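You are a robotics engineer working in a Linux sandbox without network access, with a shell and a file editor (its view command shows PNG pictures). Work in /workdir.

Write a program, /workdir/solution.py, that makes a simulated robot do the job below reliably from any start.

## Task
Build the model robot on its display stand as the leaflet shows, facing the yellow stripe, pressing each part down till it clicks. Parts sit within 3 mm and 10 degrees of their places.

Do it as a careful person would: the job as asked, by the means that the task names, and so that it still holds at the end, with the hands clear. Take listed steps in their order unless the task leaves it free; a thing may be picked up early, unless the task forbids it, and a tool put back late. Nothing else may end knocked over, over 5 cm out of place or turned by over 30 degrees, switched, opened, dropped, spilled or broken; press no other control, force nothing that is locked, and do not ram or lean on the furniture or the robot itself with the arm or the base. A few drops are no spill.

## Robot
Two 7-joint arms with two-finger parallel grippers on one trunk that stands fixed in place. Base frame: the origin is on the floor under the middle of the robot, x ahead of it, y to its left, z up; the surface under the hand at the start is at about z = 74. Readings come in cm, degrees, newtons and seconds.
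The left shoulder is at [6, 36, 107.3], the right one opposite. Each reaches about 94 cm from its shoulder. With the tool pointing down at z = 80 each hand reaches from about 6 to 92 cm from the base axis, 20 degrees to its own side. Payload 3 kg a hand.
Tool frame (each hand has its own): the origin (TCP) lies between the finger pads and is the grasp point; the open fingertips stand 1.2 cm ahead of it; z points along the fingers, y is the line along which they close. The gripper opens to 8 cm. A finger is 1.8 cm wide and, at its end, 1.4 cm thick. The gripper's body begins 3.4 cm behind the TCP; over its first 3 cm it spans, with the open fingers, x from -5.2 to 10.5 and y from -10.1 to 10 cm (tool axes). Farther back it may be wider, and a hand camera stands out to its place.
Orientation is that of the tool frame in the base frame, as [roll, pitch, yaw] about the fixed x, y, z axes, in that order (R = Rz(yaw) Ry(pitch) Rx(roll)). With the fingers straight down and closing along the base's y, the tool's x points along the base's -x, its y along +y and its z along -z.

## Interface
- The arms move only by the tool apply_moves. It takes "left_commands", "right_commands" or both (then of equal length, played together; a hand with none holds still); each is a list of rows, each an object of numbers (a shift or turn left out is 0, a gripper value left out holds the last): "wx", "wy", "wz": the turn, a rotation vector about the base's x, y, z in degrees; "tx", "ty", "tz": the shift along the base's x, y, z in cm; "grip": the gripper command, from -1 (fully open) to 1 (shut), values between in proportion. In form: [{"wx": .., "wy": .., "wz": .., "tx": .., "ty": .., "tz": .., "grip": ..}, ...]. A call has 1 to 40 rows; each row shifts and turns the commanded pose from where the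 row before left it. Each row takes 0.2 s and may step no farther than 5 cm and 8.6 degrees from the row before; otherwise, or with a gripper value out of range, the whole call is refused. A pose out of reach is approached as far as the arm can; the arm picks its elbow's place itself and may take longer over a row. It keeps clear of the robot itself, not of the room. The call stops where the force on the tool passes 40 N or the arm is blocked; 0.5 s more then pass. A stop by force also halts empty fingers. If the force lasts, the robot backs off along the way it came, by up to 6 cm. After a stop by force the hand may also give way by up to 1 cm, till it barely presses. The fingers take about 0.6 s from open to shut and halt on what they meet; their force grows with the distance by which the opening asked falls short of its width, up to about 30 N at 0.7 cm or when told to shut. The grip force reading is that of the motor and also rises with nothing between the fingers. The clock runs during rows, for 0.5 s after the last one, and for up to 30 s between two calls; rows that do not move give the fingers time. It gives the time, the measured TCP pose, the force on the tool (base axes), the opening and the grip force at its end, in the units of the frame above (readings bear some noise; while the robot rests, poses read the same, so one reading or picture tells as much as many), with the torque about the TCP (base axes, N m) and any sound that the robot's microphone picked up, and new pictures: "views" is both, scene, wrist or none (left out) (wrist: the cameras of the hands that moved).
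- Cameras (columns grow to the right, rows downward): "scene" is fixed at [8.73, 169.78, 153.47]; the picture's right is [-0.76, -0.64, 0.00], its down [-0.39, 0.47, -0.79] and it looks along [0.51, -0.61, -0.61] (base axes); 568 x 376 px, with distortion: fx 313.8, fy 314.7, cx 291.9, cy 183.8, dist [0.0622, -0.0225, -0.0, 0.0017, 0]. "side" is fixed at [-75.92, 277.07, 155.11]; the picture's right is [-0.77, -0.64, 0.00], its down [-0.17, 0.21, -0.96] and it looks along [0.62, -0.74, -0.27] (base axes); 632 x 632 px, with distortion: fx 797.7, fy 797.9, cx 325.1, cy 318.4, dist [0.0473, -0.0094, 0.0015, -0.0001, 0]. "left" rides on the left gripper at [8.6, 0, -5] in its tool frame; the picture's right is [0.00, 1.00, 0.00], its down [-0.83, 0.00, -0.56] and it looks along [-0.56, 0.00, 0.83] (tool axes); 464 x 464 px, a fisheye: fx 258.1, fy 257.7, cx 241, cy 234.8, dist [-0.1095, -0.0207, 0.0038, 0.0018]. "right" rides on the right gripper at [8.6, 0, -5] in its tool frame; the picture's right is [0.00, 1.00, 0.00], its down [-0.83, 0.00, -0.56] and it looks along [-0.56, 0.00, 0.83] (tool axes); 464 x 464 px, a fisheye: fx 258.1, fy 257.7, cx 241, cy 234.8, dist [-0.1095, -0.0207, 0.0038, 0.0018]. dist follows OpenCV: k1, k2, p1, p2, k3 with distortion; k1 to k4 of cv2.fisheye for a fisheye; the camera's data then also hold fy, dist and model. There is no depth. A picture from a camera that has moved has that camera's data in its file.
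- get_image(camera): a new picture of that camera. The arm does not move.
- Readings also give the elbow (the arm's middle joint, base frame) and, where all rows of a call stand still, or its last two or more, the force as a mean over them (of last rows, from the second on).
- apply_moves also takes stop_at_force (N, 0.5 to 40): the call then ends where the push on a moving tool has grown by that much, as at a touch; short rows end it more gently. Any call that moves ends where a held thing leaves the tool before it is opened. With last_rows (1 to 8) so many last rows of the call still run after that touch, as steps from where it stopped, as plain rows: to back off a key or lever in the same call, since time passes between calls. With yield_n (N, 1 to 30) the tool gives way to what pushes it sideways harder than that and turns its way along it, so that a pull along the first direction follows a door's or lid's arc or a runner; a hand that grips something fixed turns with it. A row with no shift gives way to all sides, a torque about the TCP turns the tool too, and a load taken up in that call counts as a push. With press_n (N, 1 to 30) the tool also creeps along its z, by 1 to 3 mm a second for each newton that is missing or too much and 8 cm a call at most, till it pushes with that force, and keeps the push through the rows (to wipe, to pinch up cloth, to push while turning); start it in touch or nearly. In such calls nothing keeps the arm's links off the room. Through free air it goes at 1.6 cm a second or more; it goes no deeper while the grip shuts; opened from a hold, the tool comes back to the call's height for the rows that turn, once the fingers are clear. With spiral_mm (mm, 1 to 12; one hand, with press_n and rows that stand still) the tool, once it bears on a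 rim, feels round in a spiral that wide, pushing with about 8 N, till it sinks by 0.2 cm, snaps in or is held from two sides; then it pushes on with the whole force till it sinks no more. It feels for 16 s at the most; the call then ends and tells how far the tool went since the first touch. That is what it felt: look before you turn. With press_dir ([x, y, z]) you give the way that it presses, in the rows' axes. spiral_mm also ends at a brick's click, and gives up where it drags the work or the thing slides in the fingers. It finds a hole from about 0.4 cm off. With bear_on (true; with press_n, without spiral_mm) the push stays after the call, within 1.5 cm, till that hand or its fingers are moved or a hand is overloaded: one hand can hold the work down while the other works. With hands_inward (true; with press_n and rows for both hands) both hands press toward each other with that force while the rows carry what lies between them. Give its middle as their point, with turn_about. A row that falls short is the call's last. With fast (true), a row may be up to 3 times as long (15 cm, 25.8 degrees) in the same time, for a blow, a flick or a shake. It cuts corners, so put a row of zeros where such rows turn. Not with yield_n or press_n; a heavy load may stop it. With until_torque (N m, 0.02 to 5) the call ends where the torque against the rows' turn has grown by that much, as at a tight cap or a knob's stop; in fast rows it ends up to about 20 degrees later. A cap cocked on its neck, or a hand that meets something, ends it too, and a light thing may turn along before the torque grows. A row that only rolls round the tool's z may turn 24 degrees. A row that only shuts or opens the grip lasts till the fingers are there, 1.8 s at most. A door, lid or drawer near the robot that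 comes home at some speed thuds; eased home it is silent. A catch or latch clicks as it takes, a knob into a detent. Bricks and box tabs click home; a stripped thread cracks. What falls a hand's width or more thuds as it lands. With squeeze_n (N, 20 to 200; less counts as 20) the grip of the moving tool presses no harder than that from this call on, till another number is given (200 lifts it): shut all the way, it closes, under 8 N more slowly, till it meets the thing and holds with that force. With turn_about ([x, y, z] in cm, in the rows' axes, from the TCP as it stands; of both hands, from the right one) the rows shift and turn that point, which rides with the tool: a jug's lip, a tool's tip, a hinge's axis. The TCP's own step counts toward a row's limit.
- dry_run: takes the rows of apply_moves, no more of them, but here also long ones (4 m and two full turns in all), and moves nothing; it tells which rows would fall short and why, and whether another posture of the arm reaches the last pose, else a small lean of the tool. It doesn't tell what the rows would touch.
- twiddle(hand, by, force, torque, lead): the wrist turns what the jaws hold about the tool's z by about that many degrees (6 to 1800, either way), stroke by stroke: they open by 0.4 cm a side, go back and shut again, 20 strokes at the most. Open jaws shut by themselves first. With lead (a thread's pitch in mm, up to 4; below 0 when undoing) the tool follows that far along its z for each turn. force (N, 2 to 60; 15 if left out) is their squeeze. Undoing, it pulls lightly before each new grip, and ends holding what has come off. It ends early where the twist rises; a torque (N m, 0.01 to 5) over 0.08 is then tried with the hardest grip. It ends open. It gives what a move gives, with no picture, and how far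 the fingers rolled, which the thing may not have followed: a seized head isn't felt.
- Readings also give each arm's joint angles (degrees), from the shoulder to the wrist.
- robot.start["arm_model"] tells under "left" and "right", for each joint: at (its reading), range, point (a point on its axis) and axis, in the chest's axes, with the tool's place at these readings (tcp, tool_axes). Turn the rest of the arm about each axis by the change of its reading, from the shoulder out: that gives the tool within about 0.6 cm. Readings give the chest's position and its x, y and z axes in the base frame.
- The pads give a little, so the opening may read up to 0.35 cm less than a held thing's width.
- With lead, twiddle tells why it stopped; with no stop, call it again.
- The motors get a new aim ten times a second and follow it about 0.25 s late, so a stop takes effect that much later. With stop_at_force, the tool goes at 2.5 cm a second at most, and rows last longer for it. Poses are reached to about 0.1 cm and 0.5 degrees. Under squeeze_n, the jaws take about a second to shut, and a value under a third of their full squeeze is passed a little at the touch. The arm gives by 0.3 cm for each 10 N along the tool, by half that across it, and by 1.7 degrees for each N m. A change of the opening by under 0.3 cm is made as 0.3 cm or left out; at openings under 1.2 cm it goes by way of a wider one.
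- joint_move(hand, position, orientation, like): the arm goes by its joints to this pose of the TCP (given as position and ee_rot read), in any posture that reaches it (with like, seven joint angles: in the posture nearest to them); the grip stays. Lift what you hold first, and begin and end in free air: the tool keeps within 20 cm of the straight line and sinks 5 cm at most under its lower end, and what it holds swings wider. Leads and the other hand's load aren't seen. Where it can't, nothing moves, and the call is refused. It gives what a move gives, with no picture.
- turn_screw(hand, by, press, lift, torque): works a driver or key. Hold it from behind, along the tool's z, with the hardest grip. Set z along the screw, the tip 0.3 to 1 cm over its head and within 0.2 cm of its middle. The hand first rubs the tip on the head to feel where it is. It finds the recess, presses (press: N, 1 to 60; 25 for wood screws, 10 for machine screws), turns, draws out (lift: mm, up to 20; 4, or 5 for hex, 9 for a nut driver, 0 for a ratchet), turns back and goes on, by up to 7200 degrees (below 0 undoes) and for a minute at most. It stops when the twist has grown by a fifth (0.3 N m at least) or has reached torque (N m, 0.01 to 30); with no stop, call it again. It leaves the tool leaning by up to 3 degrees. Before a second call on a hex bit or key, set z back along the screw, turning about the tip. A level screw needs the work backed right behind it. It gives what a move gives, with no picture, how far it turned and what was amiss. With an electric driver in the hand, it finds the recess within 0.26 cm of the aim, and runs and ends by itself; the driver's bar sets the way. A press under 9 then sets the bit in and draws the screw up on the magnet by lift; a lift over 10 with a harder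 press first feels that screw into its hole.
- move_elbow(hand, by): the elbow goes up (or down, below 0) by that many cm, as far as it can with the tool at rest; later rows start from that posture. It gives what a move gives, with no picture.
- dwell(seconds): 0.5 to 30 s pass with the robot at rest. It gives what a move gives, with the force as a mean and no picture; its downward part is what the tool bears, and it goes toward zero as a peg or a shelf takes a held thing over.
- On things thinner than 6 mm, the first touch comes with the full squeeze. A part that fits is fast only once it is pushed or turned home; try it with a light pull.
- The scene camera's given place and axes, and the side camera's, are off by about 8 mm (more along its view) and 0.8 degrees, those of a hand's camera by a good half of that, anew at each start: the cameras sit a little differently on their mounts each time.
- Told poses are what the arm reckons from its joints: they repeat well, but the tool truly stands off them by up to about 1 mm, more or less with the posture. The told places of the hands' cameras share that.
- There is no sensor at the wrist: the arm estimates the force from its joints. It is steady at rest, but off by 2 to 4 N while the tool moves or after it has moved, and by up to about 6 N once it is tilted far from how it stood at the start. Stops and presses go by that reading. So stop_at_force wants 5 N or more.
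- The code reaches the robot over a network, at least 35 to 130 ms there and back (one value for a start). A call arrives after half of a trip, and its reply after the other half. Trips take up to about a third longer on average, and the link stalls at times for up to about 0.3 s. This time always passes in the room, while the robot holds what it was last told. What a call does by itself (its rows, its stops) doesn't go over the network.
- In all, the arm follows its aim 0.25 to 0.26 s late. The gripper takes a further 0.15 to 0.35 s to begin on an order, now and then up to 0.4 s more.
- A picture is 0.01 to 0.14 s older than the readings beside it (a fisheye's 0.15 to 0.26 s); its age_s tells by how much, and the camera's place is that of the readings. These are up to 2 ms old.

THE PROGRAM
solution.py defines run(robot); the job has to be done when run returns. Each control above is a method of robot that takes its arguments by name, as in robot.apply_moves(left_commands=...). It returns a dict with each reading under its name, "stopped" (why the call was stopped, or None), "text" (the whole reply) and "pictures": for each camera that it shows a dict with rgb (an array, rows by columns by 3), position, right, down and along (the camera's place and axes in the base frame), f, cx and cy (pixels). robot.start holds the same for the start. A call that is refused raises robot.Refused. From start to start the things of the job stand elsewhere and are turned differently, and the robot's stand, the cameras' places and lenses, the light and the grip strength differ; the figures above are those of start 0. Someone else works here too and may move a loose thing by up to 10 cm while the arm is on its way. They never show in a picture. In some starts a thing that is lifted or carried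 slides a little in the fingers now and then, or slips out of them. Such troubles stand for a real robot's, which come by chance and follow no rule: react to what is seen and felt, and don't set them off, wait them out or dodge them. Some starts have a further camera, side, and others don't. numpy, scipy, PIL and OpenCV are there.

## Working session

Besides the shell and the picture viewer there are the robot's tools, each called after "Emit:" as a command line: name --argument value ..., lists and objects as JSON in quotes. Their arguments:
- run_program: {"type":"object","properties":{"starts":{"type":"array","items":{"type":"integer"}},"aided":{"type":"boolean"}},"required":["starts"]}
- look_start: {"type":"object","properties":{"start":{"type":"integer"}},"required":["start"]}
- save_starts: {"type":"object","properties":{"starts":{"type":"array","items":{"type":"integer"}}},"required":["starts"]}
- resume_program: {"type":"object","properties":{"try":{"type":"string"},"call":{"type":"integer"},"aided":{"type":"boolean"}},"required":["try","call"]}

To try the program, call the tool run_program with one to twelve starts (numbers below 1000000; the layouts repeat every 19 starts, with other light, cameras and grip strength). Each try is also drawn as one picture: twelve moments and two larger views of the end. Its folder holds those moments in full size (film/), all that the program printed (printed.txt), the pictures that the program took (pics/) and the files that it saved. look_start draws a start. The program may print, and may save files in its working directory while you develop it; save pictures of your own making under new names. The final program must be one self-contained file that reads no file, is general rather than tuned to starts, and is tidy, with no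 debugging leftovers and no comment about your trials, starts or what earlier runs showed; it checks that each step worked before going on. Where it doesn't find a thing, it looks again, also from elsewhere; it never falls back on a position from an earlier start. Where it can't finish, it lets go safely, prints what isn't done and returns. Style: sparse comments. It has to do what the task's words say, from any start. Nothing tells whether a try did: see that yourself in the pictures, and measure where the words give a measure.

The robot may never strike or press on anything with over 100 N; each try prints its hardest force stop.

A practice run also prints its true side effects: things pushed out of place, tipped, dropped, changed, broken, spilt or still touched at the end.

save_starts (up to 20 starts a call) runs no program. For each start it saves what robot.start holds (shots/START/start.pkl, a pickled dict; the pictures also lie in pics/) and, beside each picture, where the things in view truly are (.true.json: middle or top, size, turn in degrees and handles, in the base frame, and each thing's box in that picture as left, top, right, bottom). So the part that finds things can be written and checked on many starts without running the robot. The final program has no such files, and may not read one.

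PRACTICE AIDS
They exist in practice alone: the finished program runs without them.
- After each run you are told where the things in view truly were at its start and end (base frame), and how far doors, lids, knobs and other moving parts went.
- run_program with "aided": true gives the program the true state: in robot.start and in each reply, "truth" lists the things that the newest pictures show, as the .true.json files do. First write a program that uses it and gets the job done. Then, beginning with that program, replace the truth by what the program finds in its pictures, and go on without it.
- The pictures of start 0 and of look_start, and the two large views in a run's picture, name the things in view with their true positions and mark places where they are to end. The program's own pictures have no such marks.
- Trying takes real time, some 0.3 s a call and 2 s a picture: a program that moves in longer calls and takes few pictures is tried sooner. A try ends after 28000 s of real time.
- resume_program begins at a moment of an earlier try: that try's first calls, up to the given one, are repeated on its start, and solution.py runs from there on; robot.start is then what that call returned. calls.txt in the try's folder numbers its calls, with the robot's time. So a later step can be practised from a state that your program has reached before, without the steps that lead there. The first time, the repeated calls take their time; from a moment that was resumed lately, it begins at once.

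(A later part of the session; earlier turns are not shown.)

```bash
cd /workdir && cat src/d_arm.py
```

```text
from c_vision import *


# ---------------------------------------------------------------- arms

class Chain:
    """Kinematics of one arm, for many poses at once."""

    def __init__(self, model, chest):
        self.axes = unit(np.array(model['axis'], float))
        self.points = np.array(model['point']) + chest
        self.at = np.radians(model['at'])
        self.low, self.high = np.radians(model['range']).T
        self.tool = frame(np.array(model['tool_axes']).T, np.array(model['tcp']) + chest)
        self.cross = [np.cross(np.eye(3), a) for a in self.axes]

    def forward(self, q):
        R, p = np.tile(np.eye(3), (len(q), 1, 1)), np.zeros((len(q), 3))
        axes, points = [], []
        for j, K in enumerate(self.cross):
            axes.append(R @ self.axes[j])
            points.append(R @ self.points[j] + p)
            a = (q[:, j] - self.at[j])[:, None, None]
            R = R @ (np.eye(3) + np.sin(a) * K + (1 - np.cos(a)) * K @ K)
            p = points[-1] - R @ self.points[j]
        return frame(R, p) @ self.tool, np.stack(axes, 1), np.stack(points, 1)

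    def inverse(self, goals):
        """Elbow-up joint angles (degrees), and the degrees left to the nearest limit."""
        q = np.tile(np.radians([0., 25, 0, 105, 0, 50, 0]), (len(goals), 1))
        out = goals[:, :3, 3] - 20 * goals[:, :3, 2] - self.points[0]
        q[:, 0] = np.arctan2(out[:, 1], out[:, 0]) * self.axes[0, 2]
        for step in range(24):
            T, axes, points = self.forward(q)
            if step < 4:
                x = goals[:, :3, 0]
                q[:, 6] += np.arctan2((np.cross(T[:, :3, 0], x) * axes[:, 6]).sum(1), (T[:, :3, 0] * x).sum(1))
                T, axes, points = self.forward(q)
            spin = Rotation.from_matrix(goals[:, :3, :3] @ T[:, :3, :3].transpose(0, 2, 1)).as_rotvec()
            error = np.hstack([goals[:, :3, 3] - T[:, :3, 3], 25 * spin])
            J = np.concatenate([np.cross(axes, T[:, None, :3, 3] - points), 25 * axes], 2)
            drift = np.zeros_like(q)
            if step < 18:
                drift[:, 2] = -.4 * q[:, 2]
                drift[:, 5] = np.maximum(.25 - q[:, 5], 0)
            wanted = error - (drift[:, None] @ J)[:, 0]
            damped = J.transpose(0, 2, 1) @ J + (20 if step < 8 else 1) * np.eye(6)
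            dq = drift + (J @ np.linalg.solve(damped, wanted[..., None]))[..., 0]
            q += dq / np.maximum(1, np.abs(dq).max(1, keepdims=True) / .5)
            q[:, :6] = np.clip(q[:, :6], self.low[:6], self.high[:6])
        middle = (self.low[6] + self.high[6]) / 2
        q[:, 6] = (q[:, 6] - middle + np.pi) % (2 * np.pi) - np.pi + middle
        room = np.degrees(np.minimum(q - self.low, self.high - q))
        room[:, 3] = np.minimum(room[:, 3], np.degrees(q[:, 3]) - 32)
        return np.degrees(q), np.where(norm(error) < .3, room.min(1), -1.)


# ---------------------------------------------------------------- collisions

Boxes = namedtuple('Boxes', 'pose half')


def boxes(bounds, T=np.eye(4)):
    """Boxes from rows of x0, x1, y0, y1, z0, z1 in the frame or frames T."""
    bounds = np.asarray(bounds, float)
    low, high = bounds[..., 0::2], bounds[..., 1::2]
    pose = T[..., None, :, :] @ shift((low + high) / 2)
    return Boxes(pose, np.broadcast_to((high - low) / 2, pose.shape[:-2] + (3,)))


def joined(*sets):
    return Boxes(np.concatenate([s.pose for s in sets], -3), np.concatenate([s.half for s in sets], -2))


def hull(S):
    """Middles and half sizes of upright boxes round the boxes S."""
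    return np.float32(S.pose[..., :3, 3]), np.float32(np.abs(S.pose[..., :3, :3]) @ S.half[..., None])[..., 0]


def bottom(S):
    return np.subtract(*hull(S))[..., 2].min(-1)


def gaps(A, B, cap=3.):
    """For each row of the boxes A, the least gap to the boxes B (one set, or one for each row)."""
    (a, ra), (b, rb) = hull(A), hull(B)
    near = True
    for k in range(3):
        near = near & (np.abs(a[:, :, None, k] - b[..., None, :, k]) < ra[:, :, None, k] + rb[..., None, :, k] + cap)
    least = np.full(len(a), cap)
    pairs = np.argwhere(near)
    for first in range(0, len(pairs), 20000):
        n, i, j = pairs[first:first + 20000].T
        j = (n, j) if b.ndim == 3 else j
        T = inv(A.pose[n, i]) @ B.pose[j]
        own, other = np.broadcast_to(np.eye(3), (len(n), 3, 3)), T[:, :3, :3].transpose(0, 2, 1)
        edges = unit(np.cross(own[:, :, None], other[:, None]).reshape(-1, 9, 3) + 1e-7)
        axes = np.concatenate([own, other, edges], 1)
        gap = (np.abs(axes @ T[:, :3, 3:]) - np.abs(axes) @ A.half[n, i][..., None]
               - np.abs(axes @ T[:, :3, :3]) @ B.half[j][..., None])
        np.minimum.at(least, n, gap.max((1, 2)))
    return least


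FINGER = np.array([(-.9, .9, 0, 1.45, -.6, 1.2), (-1, 1, 0, 2, -1.4, -.6), (-1.05, 1.05, 0, 2.55, -3.4, -1.4)])
PALM = np.array([(-3.2, 3.2, -6, 6, -11.5, -3.4), (-2.6, 2.6, -10.2, 10.2, -10.5, -3.4),
                 (-5.3, -3, -1.7, 1.7, -8.4, -4.8), (7.4, 11.1, -1.7, 1.7, -8.6, -4.6),
                 (3, 8.5, -1.2, 1.2, -10, -6.5), (-4.5, 4.5, -4.5, 4.5, -26, -11.5), (-3.5, 3.5, -9, 9, -15.5, -11.5)])
FINGER_SHAPE, PALM_SHAPE = (Shape([block(DARK, *bounds) for bounds in part], 20) for part in (FINGER, PALM))


def screens(T, width):
    """A gripper as shapes that hide things from a camera."""
    return [(PALM_SHAPE, T)] + [(FINGER_SHAPE, T @ turn(Z, side) @ shift(width / 2 * Y)) for side in (0, 180)]


def gripper(T, width, slack=0.):
    """The boxes of a gripper whose fingers sweep from width to width + slack."""
    half = np.broadcast_to(width, T.shape[:-2])[..., None, None] / 2
    one = FINGER + half * [0, 0, 1, 1, 0, 0] + np.array([0, 0, 0, slack / 2, 0, 0])
    two = one[..., [0, 1, 3, 2, 4, 5]] * [1, 1, -1, -1, 1, 1]
    return joined(boxes(np.concatenate([one, two], -2), T), boxes(PALM, T))


def links(chain, q):
    """The boxes of wrist and forearm."""
    _, axes, points = chain.forward(np.radians(q))
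    parts, sense = [], np.sign(((points[:, 3] - points[:, 5]) * axes[:, 4]).sum(1))[:, None]
    for along, bounds in ((unit(points[:, 6] - points[:, 5]), [(-5.5, 13.5, -5.5, 5.5, -5.5, 5.5)]),
                          (axes[:, 4] * sense, [(-5.5, 40, -6, 6, -6.5, 6.5), (-4.8, 26, -4.8, 4.8, -12.5, 12.5)])):
        R = np.stack([along, np.cross(axes[:, 5], along), axes[:, 5]], 2)
        parts.append(boxes(bounds, frame(R, points[:, 5])))
    return joined(*parts)


# ---------------------------------------------------------------- motion

DOWN = frame(np.diag([-1., 1, -1]))
STILL = [{}, {}]
EMPTY = .15  # what shut jaws read at most with nothing between them


def route(A, B, vias=(), extra=0., step=2.5):
    """Poses from A to B through vias (x, y, z, share of the turn done); the tool rolls by extra degrees more."""
    tilt = swing(A[:3, 2], B[:3, 2])
    roll = heading(inv(tilt @ A) @ B) + extra
    tilt = untwist(tilt)[3:]
    knots, samples = np.array([(*A[:3, 3], 0), *vias, (*B[:3, 3], 1)]), []
    for a, b in zip(knots, knots[1:]):
        if norm(b - a) > 1e-6 or not vias:
            count = max(norm(b[:3] - a[:3]) / step, (b[3] - a[3]) * (np.degrees(norm(tilt)) + abs(roll)) / 8)
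            samples += [*np.linspace(a, b, int(count) + 2)[1:], b]
    samples = np.array(samples or knots)
    share = samples[:, 3]
    poses = frame(Rotation.from_rotvec(share[:, None] * tilt).as_matrix()) @ A @ turn(Z, share * roll)
    return placed(poses, samples[:, :3])


def detours(a, b, side, back):
    """Sets of vias from a to b, the shortest first."""
    found = {}
    for height, aside, share in itertools.product((0, 83, 88, 93, 99, 104), lattice((0, -back), (0, 14)), (.5, 0, 1)):
        up, over = np.maximum(a, (-999, -999, height)), np.maximum(b, (-999, -999, height))
        middle = (up + over) / 2 + (aside[0], aside[1] * side, 0)
        vias = ((*up, 0), (*middle, share), (*over, 1))
        found[vias] = norm(np.diff([a, up, middle, over, b], axis=0)).sum() + 8 * abs(share - .5)
    return [()] + sorted(found, key=found.get)


def rows(start, poses):
    before = np.concatenate([start[None], poses[:-1]])
    spin = Rotation.from_matrix(poses[:, :3, :3] @ before[:, :3, :3].transpose(0, 2, 1)).as_rotvec(degrees=True)
    steps = np.hstack([poses[:, :3, 3] - before[:, :3, 3], spin])
    return [dict(zip(('tx', 'ty', 'tz', 'wx', 'wy', 'wz'), map(float, step))) for step in steps]


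Load = namedtuple('Load', 'name pose width')


class Rig:
    """The two hands with their cameras.

    fix corrects a camera's place on its mount. base takes a hand's told poses to true ones;
    offset does so as the last picture of the mat's grid showed it.
    """

    def __init__(self, robot):
        self.robot, self.state, self.heard = robot, robot.start, ''
        chest = np.array(self.state['chest position'])
        self.chain = {hand: Chain(self.state['arm_model'][hand], chest) for hand in HANDS}
        self.mount = {hand: inv(self.told(hand)) @ camera_pose(self.state['pictures'][hand]) for hand in HANDS}
        self.fix, self.base, self.offset = ({hand: np.eye(4) for hand in HANDS} for _ in range(3))
        self.load, self.mat = dict.fromkeys(HANDS), None

    def call(self, control, **arguments):
        self.state = {**self.state, **getattr(self.robot, control)(**arguments)}
        self.heard += ' '.join(line for line in self.state['text'].splitlines() if line.startswith('heard'))

    def told(self, hand):
        R = Rotation.from_euler('xyz', self.state[hand + '_ee_rot'], degrees=True).as_matrix()
        return frame(R, self.state[hand + '_position'])

    def tool(self, hand):
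        return self.offset[hand] @ self.told(hand)

    def width(self, hand):
        return self.state[hand + '_gripper_width']

    def joints(self, hand):
        return np.array(self.state[hand + '_joint angles'])

    def look(self, hand):
        self.call('get_image', camera=hand)
        picture, back = self.state['pictures'][hand], inv(self.mount[hand] @ self.fix[hand])
        other = back @ inv(self.tool(hand)) @ self.tool(OTHER[hand])
        view = View(picture, screens(back, self.width(hand)) + screens(other, self.width(OTHER[hand])))
        view.pose = self.base[hand] @ view.told @ self.fix[hand]
        if self.mat is not None:
            pin(view, self.mat)
            self.offset[hand] = view.pose @ inv(view.told @ self.fix[hand])
        return view

    def holds(self, hand):
        """Whether a part is still between the fingers."""
        if self.load[hand] and self.width(hand) < max(self.load[hand].width / 2 - .3, EMPTY):
            self.load[hand] = None
        return self.load[hand] is not None

    def part(self, hand):
        return self.tool(hand) @ self.load[hand].pose

    def send(self, hand, steps, **options):
        for first in range(0, len(steps), 40):
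            self.call('apply_moves', **{hand + '_commands': steps[first:first + 40]}, **options)
            if self.load[hand] and not self.holds(hand):
                raise Trouble(f'the part slipped out of the {hand} hand')
            if self.state['stopped']:
                break

    def grip(self, hand, width):
        self.send(hand, [{'grip': float(1 - min(width, 8) / 4)}])
        return self.width(hand)

    def line(self, hand, goal, step=2., **options):
        """Moves straight to the goal; tells whether the tool got there."""
        start = self.tool(hand)
        self.send(hand, rows(start, route(start, goal, step=step)) + STILL, **options)
        distance, degrees = apart(self.tool(hand), goal)
        return distance < .4 and degrees < 2

    def press(self, hand, newtons, way=-Z, **options):
        """Bears down with a force; tells how high the held part is then."""
        self.send(hand, [{}] * 8, press_n=float(newtons), press_dir=[float(c) for c in way], **options)
        return self.part(hand)[2, 3]

    def settle(self, hand, goal, point=np.zeros(3), within=.07):
        """Takes out what is left of a move, as judged at a point of the tool."""
        for _ in range(3):
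            distance, degrees = apart(self.tool(hand), goal, point)
            if distance < within and degrees < .6:
                break
            start = self.tool(hand)
            self.send(hand, rows(start, (start @ twist(.7 * untwist(inv(start) @ goal)))[None]) + STILL)

    def body(self, hand, poses, q):
        parts = [gripper(poses, self.width(hand)), links(self.chain[hand], q)]
        if self.load[hand]:
            parts.append(boxes(SHAPES[self.load[hand].name].bounds, poses @ self.load[hand].pose))
        return joined(*parts)

    def standing(self, hand):
        return Boxes(*(a[0] for a in self.body(hand, self.tool(hand)[None], self.joints(hand)[None])))

    def rolls(self, hand, start, goal):
        """The extra rolls with which the last joint stays within its range."""
        chain, found = self.chain[hand], []
        for extra in (0, -360, 360):
            poses = np.concatenate([start[None], route(start, goal, extra=extra, step=8)])
            last = np.unwrap(np.r_[self.joints(hand)[6], chain.inverse(poses)[0][:, 6]], period=360)[-1]
            if chain.low[6] < np.radians(last) < chain.high[6]:
                found.append(extra)
        return found

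    def find_way(self, hand, goal, obstacles):
        start, chain = self.tool(hand), self.chain[hand]
        obstacles, refusals = joined(obstacles, self.standing(OTHER[hand])), 0
        ways = detours(start[:3, 3], goal[:3, 3], SIDE[hand], 4 if self.load[hand] else 12)
        for extra, vias in itertools.product(self.rolls(hand, start, goal), ways):
            poses = np.concatenate([start[None], route(start, goal, vias, extra)])
            q, room = chain.inverse(poses)
            if room[2:].min(initial=room[-1]) < 0:
                continue
            gap = gaps(self.body(hand, poses, q), obstacles, 2.)
            gone = np.r_[0, np.cumsum(norm(np.diff(poses[:, :3, 3], axis=0)))]
            if (gap < np.minimum(np.minimum(gap[0] + gone / 5, gap[-1] + (gone[-1] - gone) / 5), 1.8) - .1).any():
                continue
            sparse = poses[np.unique(np.linspace(1, len(poses) - 1, 40).astype(int))]
            try:
                if 'short' not in self.robot.dry_run(**{hand + '_commands': rows(start, sparse)})['text']:
                    return poses
            except self.robot.Refused:
                continue
            refusals += 1
            if refusals == 5:
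                break
        return None

    def travel(self, hand, goal, obstacles):
        poses = self.find_way(hand, goal, obstacles)
        if poses is None:
            raise NoWay(f'the {hand} hand finds no free way')
        self.send(hand, rows(poses[0], poses[1:]) + STILL)
        distance, degrees = apart(self.tool(hand), goal)
        if self.state['stopped'] or distance > 1 or degrees > 4:
            raise Trouble(f'the {hand} hand did not arrive')

    def stances(self, hand, target, distance, slants, obstacles):
        """Free tool poses from which the hand's camera has the target well in view, with their costs."""
        yaw, pitch, around, slant = lattice(np.arange(-180, 180, 20), (-15, 0, 15, 30), np.arange(0, 360, 30),
                                            slants).T
        sight = (turn(Z, around) @ turn(Y, -slant))[:, :3, :3] @ -Z
        poses = turn(Z, yaw) @ turn(Y, -pitch) @ DOWN
        poses[:, :3, 3] = target - distance * sight - poses[:, :3, :3] @ self.mount[hand][:3, 3]
        aside = angle((poses @ self.mount[hand])[:, :3, :3] @ (0, -.2, 1), sight)
        keep = aside < 24
        poses, sight, cost = poses[keep], sight[keep], (aside[keep] / 20) ** 2 + np.abs(pitch[keep]) / 30
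        q, room = self.chain[hand].inverse(poses)
        free = gaps(self.body(hand, poses, q), joined(obstacles, self.standing(OTHER[hand]))) > 2
        across = unit(np.cross(sight, Z))
        rays = boxes([(-.5, .5, -.5, .5, -distance, -min(distance - 1, 9))],
                     frame(np.stack([across, np.cross(sight, across), sight], 2), target))
        cost += 4 * (gaps(rays, obstacles, .1) < 0) + np.maximum(30 - room, 0) / 15
        cost += np.abs(q - self.joints(hand)).sum(1) / 150
        keep = free & (room > 10)
        return poses[keep], sight[keep], cost[keep]

    def take(self, hand, poses, cost, obstacles):
        """Goes to the cheapest of the poses that it finds a way to."""
        for i in np.argsort(cost)[:6]:
            try:
                return self.travel(hand, poses[i], obstacles)
            except NoWay:
                pass
        raise NoWay(f'the {hand} hand finds no place to look from')
```

```bash
cd /workdir && cat src/f_plan.py
```

```text
from e_desk import *


# ---------------------------------------------------------------- grasps

class Grasps(namedtuple('Grasps', 'pose width cost seat_cost')):
    """Tool poses in a part's frame, with how poor each is for holding the part and for pressing it home."""

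    def pick(self, i):
        return Grasps(*(column[i] for column in self))


SLACK, BACK = 1.2, 4.5  # how much wider than a part the jaws open, and from how far they approach it
JAW = lattice(np.linspace(-1.1, 1.1, 12), [0.], np.arange(-3.4, 1.5, .2))
PAD = (np.abs(JAW[:, 0]) < 1) & (JAW[:, 2] > -.7) & (JAW[:, 2] < 1.1)


@lru_cache(None)
def relief(name, axis):
    """How far a part stands out each way along one of its axes, on a grid of millimetres."""
    ticks, n = np.arange(-90, 91) * .1, np.eye(3)[axis]
    plane = lattice(ticks, ticks) @ np.delete(np.eye(3), axis, 0)
    return [(20 - SHAPES[name].cast(plane + 20 * way, np.tile(-way, (len(plane), 1)))[0]).astype(np.float32)
            for way in (n, -n)]


def rate(name, poses, axis):
    """Centres tool poses that close along an axis of the part between its faces, and rates them."""
    cells = np.clip(np.rint(np.delete(apply(poses, JAW), axis, 2) * 10).astype(int) + 90, 0, 180) @ (181, 1)
    sides = [heights[cells] for heights in relief(name, axis)]
    tops = np.maximum([side.max(1) for side in sides], -9)
    contact = PAD & (sides[0] > tops[0][:, None] - .07) & (sides[1] > tops[1][:, None] - .07)
    poses, area = poses.copy(), contact.sum(1) * .04
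    poses[:, axis, 3] = (tops[0] - tops[1]) / 2
    centre = contact @ JAW / np.maximum(contact.sum(1), 1)[:, None]
    point = apply(poses, centre[:, None])[:, 0]
    cost = 1.5 / np.sqrt(area + .01) + np.abs(centre[:, 0]) + .15 * norm(point - SHAPES[name].middle)
    cost[(area < .15) | (tops.sum(0) > 6.6)] = np.inf
    cost[apply(inv(poses), SHAPES[name].corners)[..., 2].min(1) < -3.1] = np.inf
    lever = norm(point[:, :2] * np.where(np.arange(2) == axis, .45, 1))
    seat_cost = (lever / .4) ** 2 + .12 * np.abs(point[:, 2]) + (angle(poses[:, :3, 2], -Z) / 40) ** 2
    seat_cost[(lever > .9) | (area < .4) | (axis == 2)] = np.inf
    return Grasps(poses, tops.sum(0), cost, seat_cost)


@lru_cache(None)
def grasps(name):
    """For each way to close and to approach, the best few places on the part at several depths."""
    shape, found = SHAPES[name], []
    for axis, degrees in itertools.product(range(3), range(0, 360, 15)):
        n = np.eye(3)[axis]
        T = turn(n, degrees) @ frame(np.roll(np.eye(3), axis - 1, 0))
        corners = apply(inv(T), shape.corners)
        low, high = np.rint(corners.min(0) / .25), np.rint(corners.max(0) / .25)
        places = .25 * lattice(np.arange(low[0], high[0] + 1), [0.], np.arange(low[2] - 3, low[2] + 13))
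        rated = rate(name, T @ shift(places), axis)
        for cost, count in ((rated.cost.copy(), 5), (rated.cost + rated.seat_cost, 1)):
            for _ in range(count):
                if np.isfinite(cost.min()):
                    aside = np.abs(places[:, 0] - places[cost.argmin(), 0])
                    found.append(rated.pick((aside < .01) & (cost < cost.min() + 1.3)))
                    cost[(aside < .01) | (aside < 1.2) & (np.abs(rated.width - rated.width[cost.argmin()]) < .3)] = np.inf
    every = Grasps(*map(np.concatenate, zip(*found)))
    every = Grasps(*map(np.concatenate, zip(every, every._replace(pose=every.pose @ turn(Z, 180)))))
    keys = (symmetries(name)[:, None] @ every.pose).reshape(-1, len(every.pose), 16) @ np.sqrt(np.arange(16) + 2.1)
    return every.pick(np.unique(keys.min(0).round(4), return_index=True)[1])


def squared(name, pose):
    """The grasp that the jaws make as they shut on a part that lies at this pose in the tool's frame."""
    twins = pose @ symmetries(name)
    pose = twins[np.abs(twins[:, 1, :3]).max(1).round(3).argmax()]
    axis = np.abs(pose[1, :3]).argmax()
    return rate(name, inv(swing(pose[:3, axis] * np.sign(pose[1, axis]), Y) @ pose)[None], axis)


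def held(load):
    """The grasp by which a part is held. One that is held askew cannot be pressed home."""
    square = squared(load.name, load.pose)
    askew = not alike(load.name, load.pose, inv(square.pose[0]), .5, 9)
    return Grasps(inv(load.pose)[None], np.array([load.width]), np.zeros(1), square.seat_cost + (np.inf if askew else 0))


# ---------------------------------------------------------------- plans

Plan = namedtuple('Plan', 'cost grasp step tool next_grasp', defaults=(np.inf, None, None, None, None))
Pick = namedtuple('Pick', 'hand tool width')
HANDOVER, RELAY = 3, 8


def backed(tools, distance=BACK):
    return tools @ shift(-distance * Z)


def raised(tools, height):
    return shift(height * Z) @ tools


def cheapest(plans):
    return min(plans, key=lambda plan: plan.cost)


class Planner:
    """Finds how one part gets to its seat: at once, by way of the other hand, or after being laid down anew."""

    def __init__(self, rig, desk, name, parks, shunned=()):
        self.rig, self.desk, self.name, self.parks, self.shunned = rig, desk, name, parks, shunned
        self.grasps, self.obstacles = grasps(name), desk.obstacles(name)
        self.seats = {hand: self.seating(hand, self.grasps)[0] for hand in HANDS}

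    def slant(self, hand, tools):
        """The cost of a tool that leans, and of a camera that does not look down on the mat."""
        tilt, glance = angle(tools[:, :3, 2], -Z), angle((tools @ self.rig.mount[hand])[:, :3, 2], -Z)
        return np.where((tilt < 62) & (glance < 66), (tilt / 50) ** 2 + (glance / 55) ** 4, np.inf)

    def strain(self, hand, tools, widths, lift):
        """The cost of tool poses at which the jaws shut or open; inf where the hand does not fit or reach."""
        cost = self.slant(hand, tools)
        i = np.flatnonzero(np.isfinite(cost))
        for moved, weight in ((tools, .2), (backed(tools, 2), .1), (backed(tools), .1), (raised(tools, lift / 2), .1),
                              (raised(tools, lift), .1)):
            gap = gaps(gripper(moved[i], widths[i], SLACK), self.obstacles, 1.)
            cost[i] += np.where(gap > .1, weight / np.maximum(gap, .1) - weight, np.inf)
            i = i[gap > .1]
        if len(i):
            others = joined(self.obstacles, gripper(self.parks[OTHER[hand]], 8))
            for moved in (tools[i], raised(backed(tools[i], 2), lift)):
                q, room = self.rig.chain[hand].inverse(moved)
                free = gaps(joined(links(self.rig.chain[hand], q), boxes(PALM[5:], moved)), others) > 1
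                cost[i] += np.where(free & (room > 6), (np.maximum(30 - room, 0) / 20) ** 2, np.inf)
        for other, tool in self.shunned:
            if other == hand:
                turned = np.degrees(norm(untwist(inv(tool) @ tools)[:, 3:]))
                cost += 4 * (norm(tools[:, :3, 3] - tool[:3, 3]) < 2.5) * np.clip(1.5 - turned / 30, 0, 1)
        return cost

    def best_turned(self, hand, T, grasps, cost, lift):
        """For each grasp of the part at T, the least cost over the part's symmetries, and the tool's pose."""
        i, turned = np.flatnonzero(np.isfinite(cost)), T @ symmetries(self.name)
        total, tools = np.full(len(cost), np.inf), T @ grasps.pose
        if len(i):
            options = turned @ grasps.pose[i, None]
            strain = self.strain(hand, options.reshape(-1, 4, 4), np.repeat(grasps.width[i], len(turned)), lift)
            strain = strain.reshape(len(i), -1)
            total[i], tools[i] = cost[i] + strain.min(1), options[np.arange(len(i)), strain.argmin(1)]
        return total, tools

    def seating(self, hand, grasps):
        return self.best_turned(hand, self.desk.seat(self.name), grasps, grasps.cost + grasps.seat_cost, 4.5)

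    def from_rest(self, T, relays=1):
        """The cheapest plan for the part lying at T, and the pick that it begins with."""
        picks = {hand: self.best_turned(hand, T, self.grasps, self.grasps.cost, 3) for hand in HANDS}
        best, start = Plan(), None
        for way, hand in itertools.product((self.direct, self.handover, self.relay)[:2 + relays], HANDS):
            plan = way(hand, self.grasps, picks[hand][0], best.cost)
            if plan.cost < best.cost:
                best, start = plan, Pick(hand, picks[hand][1][plan.grasp], self.grasps.width[plan.grasp])
        return best, start

    def askew(self, T):
        """A pick for a part that no square grasp reaches: the jaws close on it turned or off centre."""
        shape, turned = SHAPES[self.name], symmetries(self.name)
        middle, level = apply(T, shape.middle), swing(T[:3, np.abs(T[2, :3]).argmax()] * np.sign(max(T[2, :3], key=abs)), Z)
        for yaw, aside, tilt in itertools.product((0, 12, -12, 25, -25), (0 * X, -.4 * X, .4 * Y, -.4 * Y), (np.eye(4), level)):
            tools = shift(middle + aside) @ turn(Z, yaw) @ tilt @ shift(-middle) @ T @ turned[:, None] @ self.grasps.pose
            tools, cost = tools.reshape(-1, 4, 4), np.tile(self.grasps.cost, len(turned))
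            keep = (angle(tools[:, :3, 2], -Z) < 48) & (cost < cost.min() + 2)
            tools, cost = tools[keep], cost[keep]
            x, y, z = np.moveaxis(np.abs(apply(inv(tools) @ T, shape.points) + 1.5 * Z), 2, 0)
            widths = 2 * (y * (x < 1.2) * (z < 2.9)).max(1)
            total = [np.where(widths < 6.8, cost + self.strain(hand, tools, widths, 3), np.inf) for hand in HANDS]
            if np.min(total) < np.inf:
                side, i = np.unravel_index(np.argmin(total), np.shape(total))
                return Pick(HANDS[side], tools[i], widths[i])
        return None

    def from_hand(self, hand):
        best = Plan()
        for way in (self.direct, self.handover, self.relay):
            best = cheapest([best, way(hand, held(self.rig.load[hand]), np.zeros(1), best.cost)])
        return best

    def direct(self, hand, grasps, cost, bound):
        seats, tools = self.seating(hand, grasps._replace(cost=cost))
        i = seats.argmin()
        return Plan(seats[i], i, 'seat', tools[i])

    def handover(self, hand, grasps, cost, bound):
        seats = self.seats[OTHER[hand]]
        i, j = lattice(np.flatnonzero(cost < cost.min() + 3), np.flatnonzero(seats < seats.min() + 3)).T
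        spread = angle(grasps.pose[i, :3, 2], self.grasps.pose[j, :3, 2])
        total = cost[i] + seats[j] + HANDOVER + np.where(spread > 65, np.abs(spread - 100) / 80, np.inf)
        order = np.argsort(total)[:min((total < bound).sum(), 6000)]
        best, tried = Plan(bound), set()
        for batch in np.array_split(order, len(order) // 300 + 1):
            batch = batch[total[batch] < best.cost - 1]
            giver, taker = grasps.pick(i[batch]), self.grasps.pick(j[batch])
            gap = np.min([gaps(gripper(backed(giver.pose, a), giver.width, SLACK),
                               gripper(backed(taker.pose, b), taker.width, SLACK), 1.)
                          for a, b in ((0, 0), (2, 0), (0, 2))], 0) if len(batch) else np.zeros(0)
            penalty = total[batch] + .4 / np.maximum(gap, .1) - .4
            for k in np.argsort(penalty):
                pair = (giver.pose[k, :3, :3].round(2).tobytes(), taker.pose[k, :3, :3].round(2).tobytes())
                if gap[k] > .25 and pair not in tried and len(tried) < 25 and penalty[k] < best.cost - 1:
                    tried.add(pair)
                    strain, tool = self.meeting(hand, giver.pick(k), taker.pick(k))
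                    best = cheapest([best, Plan(penalty[k] + strain, i[batch[k]], 'pass', tool, taker.pick(k))])
        return best if best.step else Plan()

    def meeting(self, hand, giver, taker):
        """Where, low over the mat, one hand can hold the part out to the other; and the cost of it."""
        side, other, across = SIDE[hand], OTHER[hand], inv(giver.pose) @ taker.pose
        yaw, tilt, roll = lattice(np.arange(-60, 61, 30), np.arange(0, 91, 15), np.arange(0, 360, 15)).T
        first = turn(Z, yaw) @ turn(X, -side * tilt) @ DOWN @ turn(Z, roll)
        cost = 0
        for who, tools in ((hand, first), (other, first @ across)):
            along, glance = tools[:, :3, 2], angle((tools @ self.rig.mount[who])[:, :3, 2], -Z)
            cost = cost + (angle(along, -Z) / 80) ** 2 + (glance / 100) ** 2 + np.maximum(-along[:, 0], 0)
            cost[(along[:, 2] > .15) | (along[:, 1] * SIDE[who] > .2)] = np.inf
        turns = np.argsort(cost)[:min(np.isfinite(cost).sum(), 50)]
        spots = lattice((-3, 2), (-28, -17, 17, 28), (7, 11, 16))
        k, n = lattice(turns, np.arange(len(spots))).astype(int).T
        tools = placed(first[k], apply(self.desk.mat, spots[n]))
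        cost = cost[k] + spots[n, 2] / 20 + np.abs(tools[:, 1, 3]) / 60
        poses = {hand: tools, other: tools @ across}
        part = boxes(SHAPES[self.name].bounds, tools @ inv(giver.pose))
        free = gaps(joined(part, gripper(tools, giver.width), gripper(poses[other], taker.width)), self.obstacles) > 2.5
        i = np.flatnonzero(free)[np.argsort(cost[free])[:160]]
        if not len(i):
            return np.inf, None
        bodies = []
        for who, pose in poses.items():
            (q, room), (_, later) = (self.rig.chain[who].inverse(moved) for moved in (pose[i], backed(pose[i])))
            bodies.append(joined(links(self.rig.chain[who], q), boxes(PALM[5:], pose[i])))
            room = np.where(gaps(bodies[-1], self.obstacles) > 2.5, np.minimum(room, later), 0)
            cost[i] += np.where(room > 10, (np.maximum(35 - room, 0) / 20) ** 2, np.inf)
        cost[i[gaps(*bodies) < 2.5]] = np.inf
        i = i[cost[i].argmin()]
        return cost[i] - 1, tools[i]

    def layings(self, hand, grasps, cost):
        """The best ways to lay the part on the plane z = 0; a steady part may be let go leaning."""
        turned = symmetries(self.name)
        i = np.tile(np.flatnonzero(np.isfinite(cost)), len(turned))
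        for steadiness, lean in ((10, 0), (30, 18)):
            for rest in rests(self.name, steadiness):
                tools = rest @ np.repeat(turned, len(i) // len(turned), 0) @ grasps.pose[i]
                along = tools[:, :3, 2]
                spin = unit(np.cross(along, -Z)) * np.radians(np.minimum(lean, angle(along, -Z)))[:, None]
                tools = frame(Rotation.from_rotvec(spin).as_matrix()) @ tools
                foot = apply(tools @ inv(grasps.pose[i]), SHAPES[self.name].corners)[..., 2].min(1)
                drop = np.maximum(foot - bottom(gripper(tools, grasps.width[i], SLACK)) + .15, 0)
                tools[:, 2, 3] += drop - foot
                total = np.where(drop < .4, cost[i] + 5 * drop + lean / 10, np.inf)
                ranked = total + self.slant(hand, tools)
                if np.isfinite(ranked.min()):
                    yield rest, i[ranked.argmin()], tools[ranked.argmin()], total[ranked.argmin()]

    def free_spots(self, hand):
        spots = apply(self.desk.mat, lattice((-7, -3, 1, 5), np.arange(-30, 31, 3), [.05]))
        size = SHAPES[self.name].radius
        column = boxes([(-size, size, -size, size, .2, 3)], shift(spots))
        merit = np.minimum(gaps(column, self.desk.things(self.name), 6.), 30 * gaps(column, self.desk.fixtures, .2))
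        merit = np.where(merit > .5, merit - norm(spots[:, :2] - (52, 14 * SIDE[hand])) / 7, -np.inf)
        for _ in range(4):
            if np.isfinite(merit.max()):
                spot = spots[merit.argmax()]
                merit[norm(spots - spot) < 10] = -np.inf
                yield spot

    def relay(self, hand, grasps, cost, bound, trials=8):
        least = RELAY + min(seats.min() for seats in self.seats.values()) + 1.5
        if cost.min() + least >= bound:
            return Plan()
        places = [shift(spot) @ turn(Z, yaw) for spot in self.free_spots(hand) for yaw in range(0, 360, 30)]
        options = [(T @ rest, i, T @ tool, total) for rest, i, tool, total in self.layings(hand, grasps, cost)
                   for T in places]
        if not options:
            return Plan()
        lying, i, tools, total = map(np.array, zip(*options))
        total += self.strain(hand, tools, grasps.width[i], 3)
        promise = 6 * (1 - lying[:, 2, 2]) + 2 * lying[:, 0, 2]  # upright, or else with its top toward the robot
        best, hope = Plan(bound), total + promise / 2
        for _ in range(trials):
            k = np.where(total + least < best.cost, hope, np.inf).argmin()
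            if hope[k] == np.inf or total[k] + least >= best.cost:
                break
            after = min(self.from_rest(lying[k], 0)[0].cost, 3 * RELAY + promise[k])
            best = cheapest([best, Plan(total[k] + RELAY + after, i[k], 'lay', tools[k])])
            turned = np.degrees(norm(untwist(inv(lying[k]) @ lying)[:, 3:]))
            hope += np.where(norm(lying[:, :3, 3] - lying[k, :3, 3]) < 8, 4, 1.5) * np.clip(1.2 - turned / 70, 0, 1)
            hope[k] = np.inf
        return best if best.step else Plan()
```

```bash
cd /workdir && cat src/g_job.py
```

```text
from f_plan import *


# ---------------------------------------------------------------- getting one's bearings

def first_sight(rig):
    """A rough pose of the stand, from high over the desk."""
    anything = boxes([(35, 150, -100, 100, 0, 92)])
    for place, hand in itertools.product((None, (52, 17), (64, 17), (44, 22)), HANDS):
        if place:
            rig.travel(hand, shift([place[0], SIDE[hand] * place[1], 104]) @ DOWN, anything)
        stand = spot_stand([rig.look(hand)], (40, -35), (95, 35))
        if stand is not None:
            return stand
    raise Trouble('the stand is not in view')


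def circle_stand(rig, hand, stand, obstacles):
    """Views the stand from several sides and calibrates the hand's camera roughly by them."""
    views, stands, used = [], [], []
    for _ in range(8):
        poses, _, cost = rig.stances(hand, stand[:3, 3], 19, (15, 30, 45), obstacles)
        for T in used[-3:]:
            cost += np.maximum(70 - np.degrees(norm(untwist(inv(T) @ poses)[:, 3:])), 0) / 12
            cost += np.maximum(25 - angle(T[:3, 2], poses[:, :3, 2]), 0) / 20
        rig.take(hand, poses, cost, obstacles)
        used.append(rig.tool(hand))
        view = rig.look(hand)
        seen = spot_stand([view], stand[:2, 3] - 12, stand[:2, 3] + 12)
        if seen is not None:
            if apart(seen, stand)[0] > 3.5:
                views, stands = [], []
            views, stands, stand = views + [view], stands + [seen], seen
        if len(views) == 4:
            return views, *calibrate_by_stand(views, stands)
    raise Trouble(f'the {hand} camera does not make out the stand')


def overlook(rig, hand, middle, obstacles, visit=0):
    """Pictures of one half of the desk; each visit takes them from other places."""
    views = []
    for y in np.array([8, 22, 36]) + 7 * (visit % 2):
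        eye = middle + ((-10, SIDE[hand] * y, 27), (-4, SIDE[hand] * y, 23), (-14, SIDE[hand] * y, 22))[visit % 3]
        yaw, pitch = lattice((0, 25, 50), (0, 12, 24)).T
        poses = shift(eye) @ turn(Z, -SIDE[hand] * yaw) @ turn(Y, -pitch) @ DOWN @ shift(-rig.mount[hand][:3, 3])
        poses[:, 2, 3] += np.maximum(2.5 - gaps(gripper(poses, 8), obstacles), 0) * 2
        try:
            rig.take(hand, poses, pitch / 12 + yaw / 50 + 10 * (rig.chain[hand].inverse(poses)[1] < 12), obstacles)
        except NoWay:
            continue
        views.append(rig.look(hand))
    return views


def get_bearings(rig):
    """Calibrates both cameras on the stand and the mat's grid. Gives the desk, the hands' resting poses and the views."""
    stand = first_sight(rig)
    middle = stand[:3, 3] - (3.5, 0, 1.4)
    parks = {hand: shift(middle + (-16, SIDE[hand] * 38, 28)) @ DOWN for hand in HANDS}
    rough = joined(boxes(ROOM + [(-15, 26, -56, 56, 0, 6)], shift(middle)),
                   boxes([(0, 6, -56, 56, 0, 34)], shift(middle + (13.8, 0, -.8)) @ turn(Y, LEAFLET_LEAN)))
    rig.travel('right', parks['right'], rough)
    views, fixes = {}, {}
    for hand in HANDS:
        views[hand], fixes[hand], stand = circle_stand(rig, hand, stand, rough)
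        views[hand] += overlook(rig, hand, middle, rough)
        rig.travel(hand, parks[hand], rough)
        for view in views[hand]:
            view.pose = view.told @ fixes[hand]
    every = views['left'] + views['right']
    mat, mats = find_mat(every, stand), {}
    for hand in HANDS:
        rig.fix[hand], mats[hand] = calibrate_by_grid(views[hand], fixes[hand], mat)
    rig.mat = mat = placed(turn(Z, heading(mats['right'])), [*np.mean([*mats.values()], 0)[:2, 3], MAT_TOP])
    for hand in HANDS:
        rig.base[hand] = rig.offset[hand] = mat @ inv(mats[hand])
        for view in views[hand]:
            view.pose = rig.base[hand] @ view.told @ rig.fix[hand]
            pin(view, mat)
    stand = placed(turn(Z, heading(stand)), [*stand[:2, 3], MAT_TOP + 1.4])
    return Desk(every, mat, fit(views['right'][:4], SHAPES['stand'], stand, slack=ON_MAT)), parks, every


# ---------------------------------------------------------------- building

ON_MAT = (.5, .5, .005, .02, .02, 5)
PEG = .7


class Builder:
    def __init__(self, rig):
        self.rig, self.shunned, self.surveys = rig, [], 0
        self.desk, self.parks, views = get_bearings(rig)
        self.sort_out(views, 0)

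    def planner(self, name):
        return Planner(self.rig, self.desk, name, self.parks, self.shunned)

    # moving about

    def move(self, hand, goal):
        rig, obstacles = self.rig, self.desk.obstacles()
        hub = self.desk.mat @ shift([-5, SIDE[hand] * 26, 20]) @ DOWN
        for stops in ([], [backed(goal, 6)], [backed(rig.tool(hand), 5)], [hub], [hub, backed(goal, 6)]):
            try:
                for pose in stops + [goal]:
                    rig.travel(hand, pose, obstacles)
                return
            except NoWay:
                pass
        raise NoWay(f'the {hand} hand finds no free way')

    def park(self, hand):
        if apart(self.rig.tool(hand), self.parks[hand])[0] > 2:
            self.move(hand, self.parks[hand])

    def let_go(self, hand):
        rig = self.rig
        rig.load[hand] = None
        rig.grip(hand, rig.width(hand) + SLACK + .1)
        rig.line(hand, backed(rig.tool(hand), BACK + .5), stop_at_force=15)

    # looking for things

    def sort_out(self, views, margin):
        desk = self.desk
        names = [name for name in SEATS if name not in desk.built]
        desk.search(views, names, desk.mat[:2, 3] - (15, 49 + margin), desk.mat[:2, 3] + (14.6 + margin, 49 + margin),
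                    on_stand=margin > 0)

    def survey(self):
        self.surveys += 1
        views = []
        for hand in HANDS:
            self.park(OTHER[hand])
            self.rig.grip(hand, 8)
            views += overlook(self.rig, hand, self.desk.mat[:3, 3], self.desk.obstacles(), self.surveys)
        self.sort_out(views, 7)

    def look_round(self, target, distance=17):
        """Two pictures of a place from different sides."""
        rig, views = self.rig, []
        hand = 'left' if target[1] > self.desk.mat[1, 3] / 2 else 'right'
        self.park(OTHER[hand])
        rig.grip(hand, 8)
        for _ in range(2):
            poses, sight, cost = rig.stances(hand, target, distance, (25, 40), self.desk.obstacles())
            for view in views:
                cost += np.maximum(55 - angle(target - view.eye, sight), 0) / 8
            rig.take(hand, poses, cost, self.desk.obstacles())
            views.append(rig.look(hand))
        return views

    def locate(self, name):
        """Finds a loose part and measures its pose from close by. Gives the pictures."""
        desk = self.desk
        for attempt in range(7):
            if name not in desk.parts:
                self.survey()
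            if name in desk.parts:
                target = apply(desk.parts[name], SHAPES[name].middle)
                views = self.look_round(target)
                desk.search(views, [name], target[:2] - 3, target[:2] + 3, .2, 12, True, .6 if attempt < 2 else .42)
                if name in desk.parts:
                    return views
                desk.search(views, [name], target[:2] - 12, target[:2] + 12, on_stand=True)
        raise Lost(f'the {name} is nowhere to be seen')

    def find_stand(self):
        desk = self.desk
        for distance in (30, 36, 42):
            views = self.look_round(desk.stand[:3, 3], distance)
            stand = spot_stand(views, desk.stand[:2, 3] - 12, desk.stand[:2, 3] + 12, model(desk.built))
            if stand is not None:
                stand = placed(turn(Z, heading(stand)), [*stand[:2, 3], MAT_TOP + 1.4])
                desk.stand = fit(views, model(desk.built), stand, slack=ON_MAT)
                return
        raise Lost('the model no longer stands on the mat')

    def follow_stand(self, view, hand):
        """Refits the stand's pose by the model in a picture."""
        desk, shape = self.desk, model(self.desk.built)
        bodies = [(SHAPES[self.rig.load[hand].name], self.rig.part(hand))] if self.rig.load[hand] else []
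        for reaches in ((5, 3, 2, 1.5), (20, 14, 10, 7, 5, 3, 2, 1.5)):
            stand = fit([view], shape, desk.stand, reaches, bodies, ON_MAT)
            if likeness([view], shape, stand, bodies).quality > .5:
                desk.stand = stand
                return
        raise Moved('the stand is not where it was')

    def inspect(self, hand, views):
        """Refits the held part's pose in the hand; it may have slid or turned between the pads."""
        rig, load = self.rig, self.rig.load[hand]
        shape, tool, bodies = SHAPES[load.name], rig.tool(hand), [(model(self.desk.built), self.desk.stand)]
        prior, fits = tool @ load.pose, []
        for degrees, sink in ((0, 0), (0, .5), (14, 0), (-14, 0), (0, 1.1), (30, .3), (-30, .3)):
            T = shift(-sink * Z) @ tool @ turn(Y, degrees) @ load.pose
            T = fit(views, shape, T, (9, 6, 4, 3, 2, 1.5), bodies, (.15, .2, .3, 4, 12, 4), tool)
            fits.append((likeness(views, shape, T, bodies).quality - .04 * bool(fits), T))
            if fits[0][0] > .7 and alike(load.name, fits[0][1], prior, .25, 4):
                break
        quality, T = max(fits, key=lambda f: f[0])
        if quality < .3:
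            raise Unsure(f'the {load.name} does not sit in the {hand} hand as expected')
        if alike(load.name, T, prior, .25, 4):
            T = fit(views, shape, T, (2, 1.5), bodies, (.04, .2, .04, 1, 3, 1), tool, prior)
        rig.load[hand] = load._replace(pose=inv(tool) @ T)

    # handling a part

    def seize(self, hand, name, T, grasp, width):
        """From just behind the grasp, takes hold of the part at T."""
        rig, tool = self.rig, T @ grasp
        rig.line(hand, backed(tool, BACK - .5))
        if rig.line(hand, tool, .5, stop_at_force=10):
            rig.settle(hand, tool)
            square = squared(name, inv(rig.tool(hand)) @ T)
            if max(min(width, square.width[0]) - .7, EMPTY) < rig.grip(hand, 0) < width + .4:
                rig.load[hand] = Load(name, inv(square.pose[0]), rig.width(hand))
                return
            rig.grip(hand, width + SLACK)
        self.shunned.append((hand, tool))
        rig.line(hand, backed(tool))
        raise Trouble(f'the {hand} hand did not get hold of the {name}')

    def fetch(self, name):
        rig, desk, shape = self.rig, self.desk, SHAPES[name]
        views = self.locate(name)
        T, planner = desk.parts[name], self.planner(name)
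        pick = planner.from_rest(T)[1] or planner.askew(T)
        if not pick:
            raise Trouble(f'no grasp reaches the {name}')
        hand, grasp = pick.hand, inv(T) @ pick.tool
        self.park(OTHER[hand])
        rig.grip(hand, pick.width + SLACK)
        try:
            self.move(hand, backed(pick.tool))
        except NoWay:
            self.shunned.append((hand, pick.tool))
            raise
        view, bodies = rig.look(hand), desk.bodies(T[:3, 3], name)
        T = fit(views + [view], shape, T, (3, 2, 1.5), bodies, (.3, .3, .1, 3, 3, 5))
        if likeness([view], shape, T, bodies).quality < .3:
            raise Trouble(f'the {name} is no longer where it was')
        self.seize(hand, name, T, grasp, pick.width)
        del desk.parts[name]
        rig.line(hand, raised(rig.tool(hand), 3), 1., stop_at_force=15)
        self.inspect(hand, [rig.look(hand)])

    def lay(self, hand, plan):
        rig, name = self.rig, self.rig.load[hand].name
        lying = plan.tool @ rig.load[hand].pose
        self.move(hand, raised(plan.tool, 3))
        self.inspect(hand, [rig.look(hand)])
        tool = rig.tool(hand)
        room = min(apply(rig.part(hand), SHAPES[name].corners)[:, 2].min() - .03, bottom(gripper(tool, rig.width(hand), SLACK)) - .15)
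        rig.line(hand, raised(tool, MAT_TOP - room), .4, stop_at_force=8)
        self.let_go(hand)
        self.desk.parts[name] = lying

    def hand_over(self, giver, plan):
        rig, taker, name = self.rig, OTHER[giver], self.rig.load[giver].name
        grasp, width = plan.next_grasp.pose, plan.next_grasp.width
        planned = rig.load[giver].pose
        self.move(giver, plan.tool)
        self.inspect(giver, [rig.look(giver)])
        if not alike(name, planned, rig.load[giver].pose, .3, 6):
            return
        rig.grip(taker, width + SLACK)
        self.move(taker, backed(rig.part(giver) @ grasp))
        self.inspect(giver, [rig.look(giver), rig.look(taker)])
        if not alike(name, planned, rig.load[giver].pose, .4, 8):
            return
        self.seize(taker, name, rig.part(giver), grasp, width)
        self.let_go(giver)
        self.inspect(taker, [rig.look(taker), rig.look(giver)])

    def seat(self, hand, plan):
        rig, desk, name = self.rig, self.desk, self.rig.load[hand].name
        planned = rig.load[hand].pose
        turned = inv(desk.seat(name)) @ plan.tool @ planned

        def above(height, aside=(0, 0)):
            return shift([*aside, height]) @ desk.seat(name) @ turned @ inv(rig.load[hand].pose)

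        heights = np.arange(4.5, 12, 1.5)
        free = gaps(boxes(SHAPES[name].bounds, raised(desk.seat(name), heights[:, None])), desk.things()) > 1.5
        self.move(hand, above(heights[free.argmax()]))
        for height in (PEG + .8, PEG + .25):
            view = rig.look(hand)
            self.inspect(hand, [view])
            self.follow_stand(view, hand)
            if not alike(name, planned, rig.load[hand].pose, .4, 8):
                rig.line(hand, raised(rig.tool(hand), 3))
                return
            gap = rig.part(hand)[2, 3] - desk.seat(name)[2, 3]
            if apart(rig.tool(hand), above(gap))[0] > .15:
                rig.line(hand, above(gap))
            if not rig.line(hand, above(height), .5, stop_at_force=10):
                raise Trouble(f'the {name} meets something on its way down')
        rig.settle(hand, above(PEG + .25), rig.load[hand].pose[:3, 3])
        self.push_home(hand)
        desk.built += (name,)
        self.let_go(hand)

    def push_home(self, hand):
        rig, name = self.rig, self.rig.load[hand].name
        level, rig.heard = self.desk.seat(name)[2, 3], ''
        if rig.press(hand, 8) > level + .5 and rig.press(hand, 8, spiral_mm=4) > level + .45:
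            raise Trouble(f'the {name} does not find its peg')
        for newtons in (18, 25, 30, 30):
            if 'snap' not in rig.heard:
                rig.press(hand, newtons)
        if 'snap' not in rig.heard:
            raise Trouble(f'the {name} does not click')

    def recover(self, name, trouble):
        """Gets the hands clear after a step that failed."""
        rig = self.rig
        for hand in HANDS:
            if not rig.holds(hand):
                if gaps(gripper(rig.tool(hand)[None], rig.width(hand)), joined(self.desk.things(), rig.standing(OTHER[hand])))[0] < 1.5:
                    self.let_go(hand)
        for hand in HANDS:
            if rig.holds(hand):
                rig.line(hand, raised(rig.tool(hand), 2.5))

    def add(self, name):
        """Gets one part from where it lies to its seat."""
        rig, self.shunned, troubles = self.rig, [], 0
        for _ in range(24):
            try:
                hand = next((hand for hand in HANDS if rig.holds(hand)), None)
                if hand is None:
                    self.fetch(name)
                    continue
                self.park(OTHER[hand])
                plan = self.planner(name).from_hand(hand)
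                if not plan.step:
                    raise Trouble(f'no way on with the {name}')
                {'seat': self.seat, 'pass': self.hand_over, 'lay': self.lay}[plan.step](hand, plan)
            except Lost:
                raise
            except Trouble as trouble:
                troubles += 1
                if troubles == 3:
                    raise
                self.recover(name, trouble)
            if name in self.desk.built:
                return
        raise Trouble(f'the {name} could not be fitted')


def run(robot):
    builder = Builder(Rig(robot))
    for name in SEATS:
        builder.add(name)
    for hand in HANDS:
        builder.park(hand)
```

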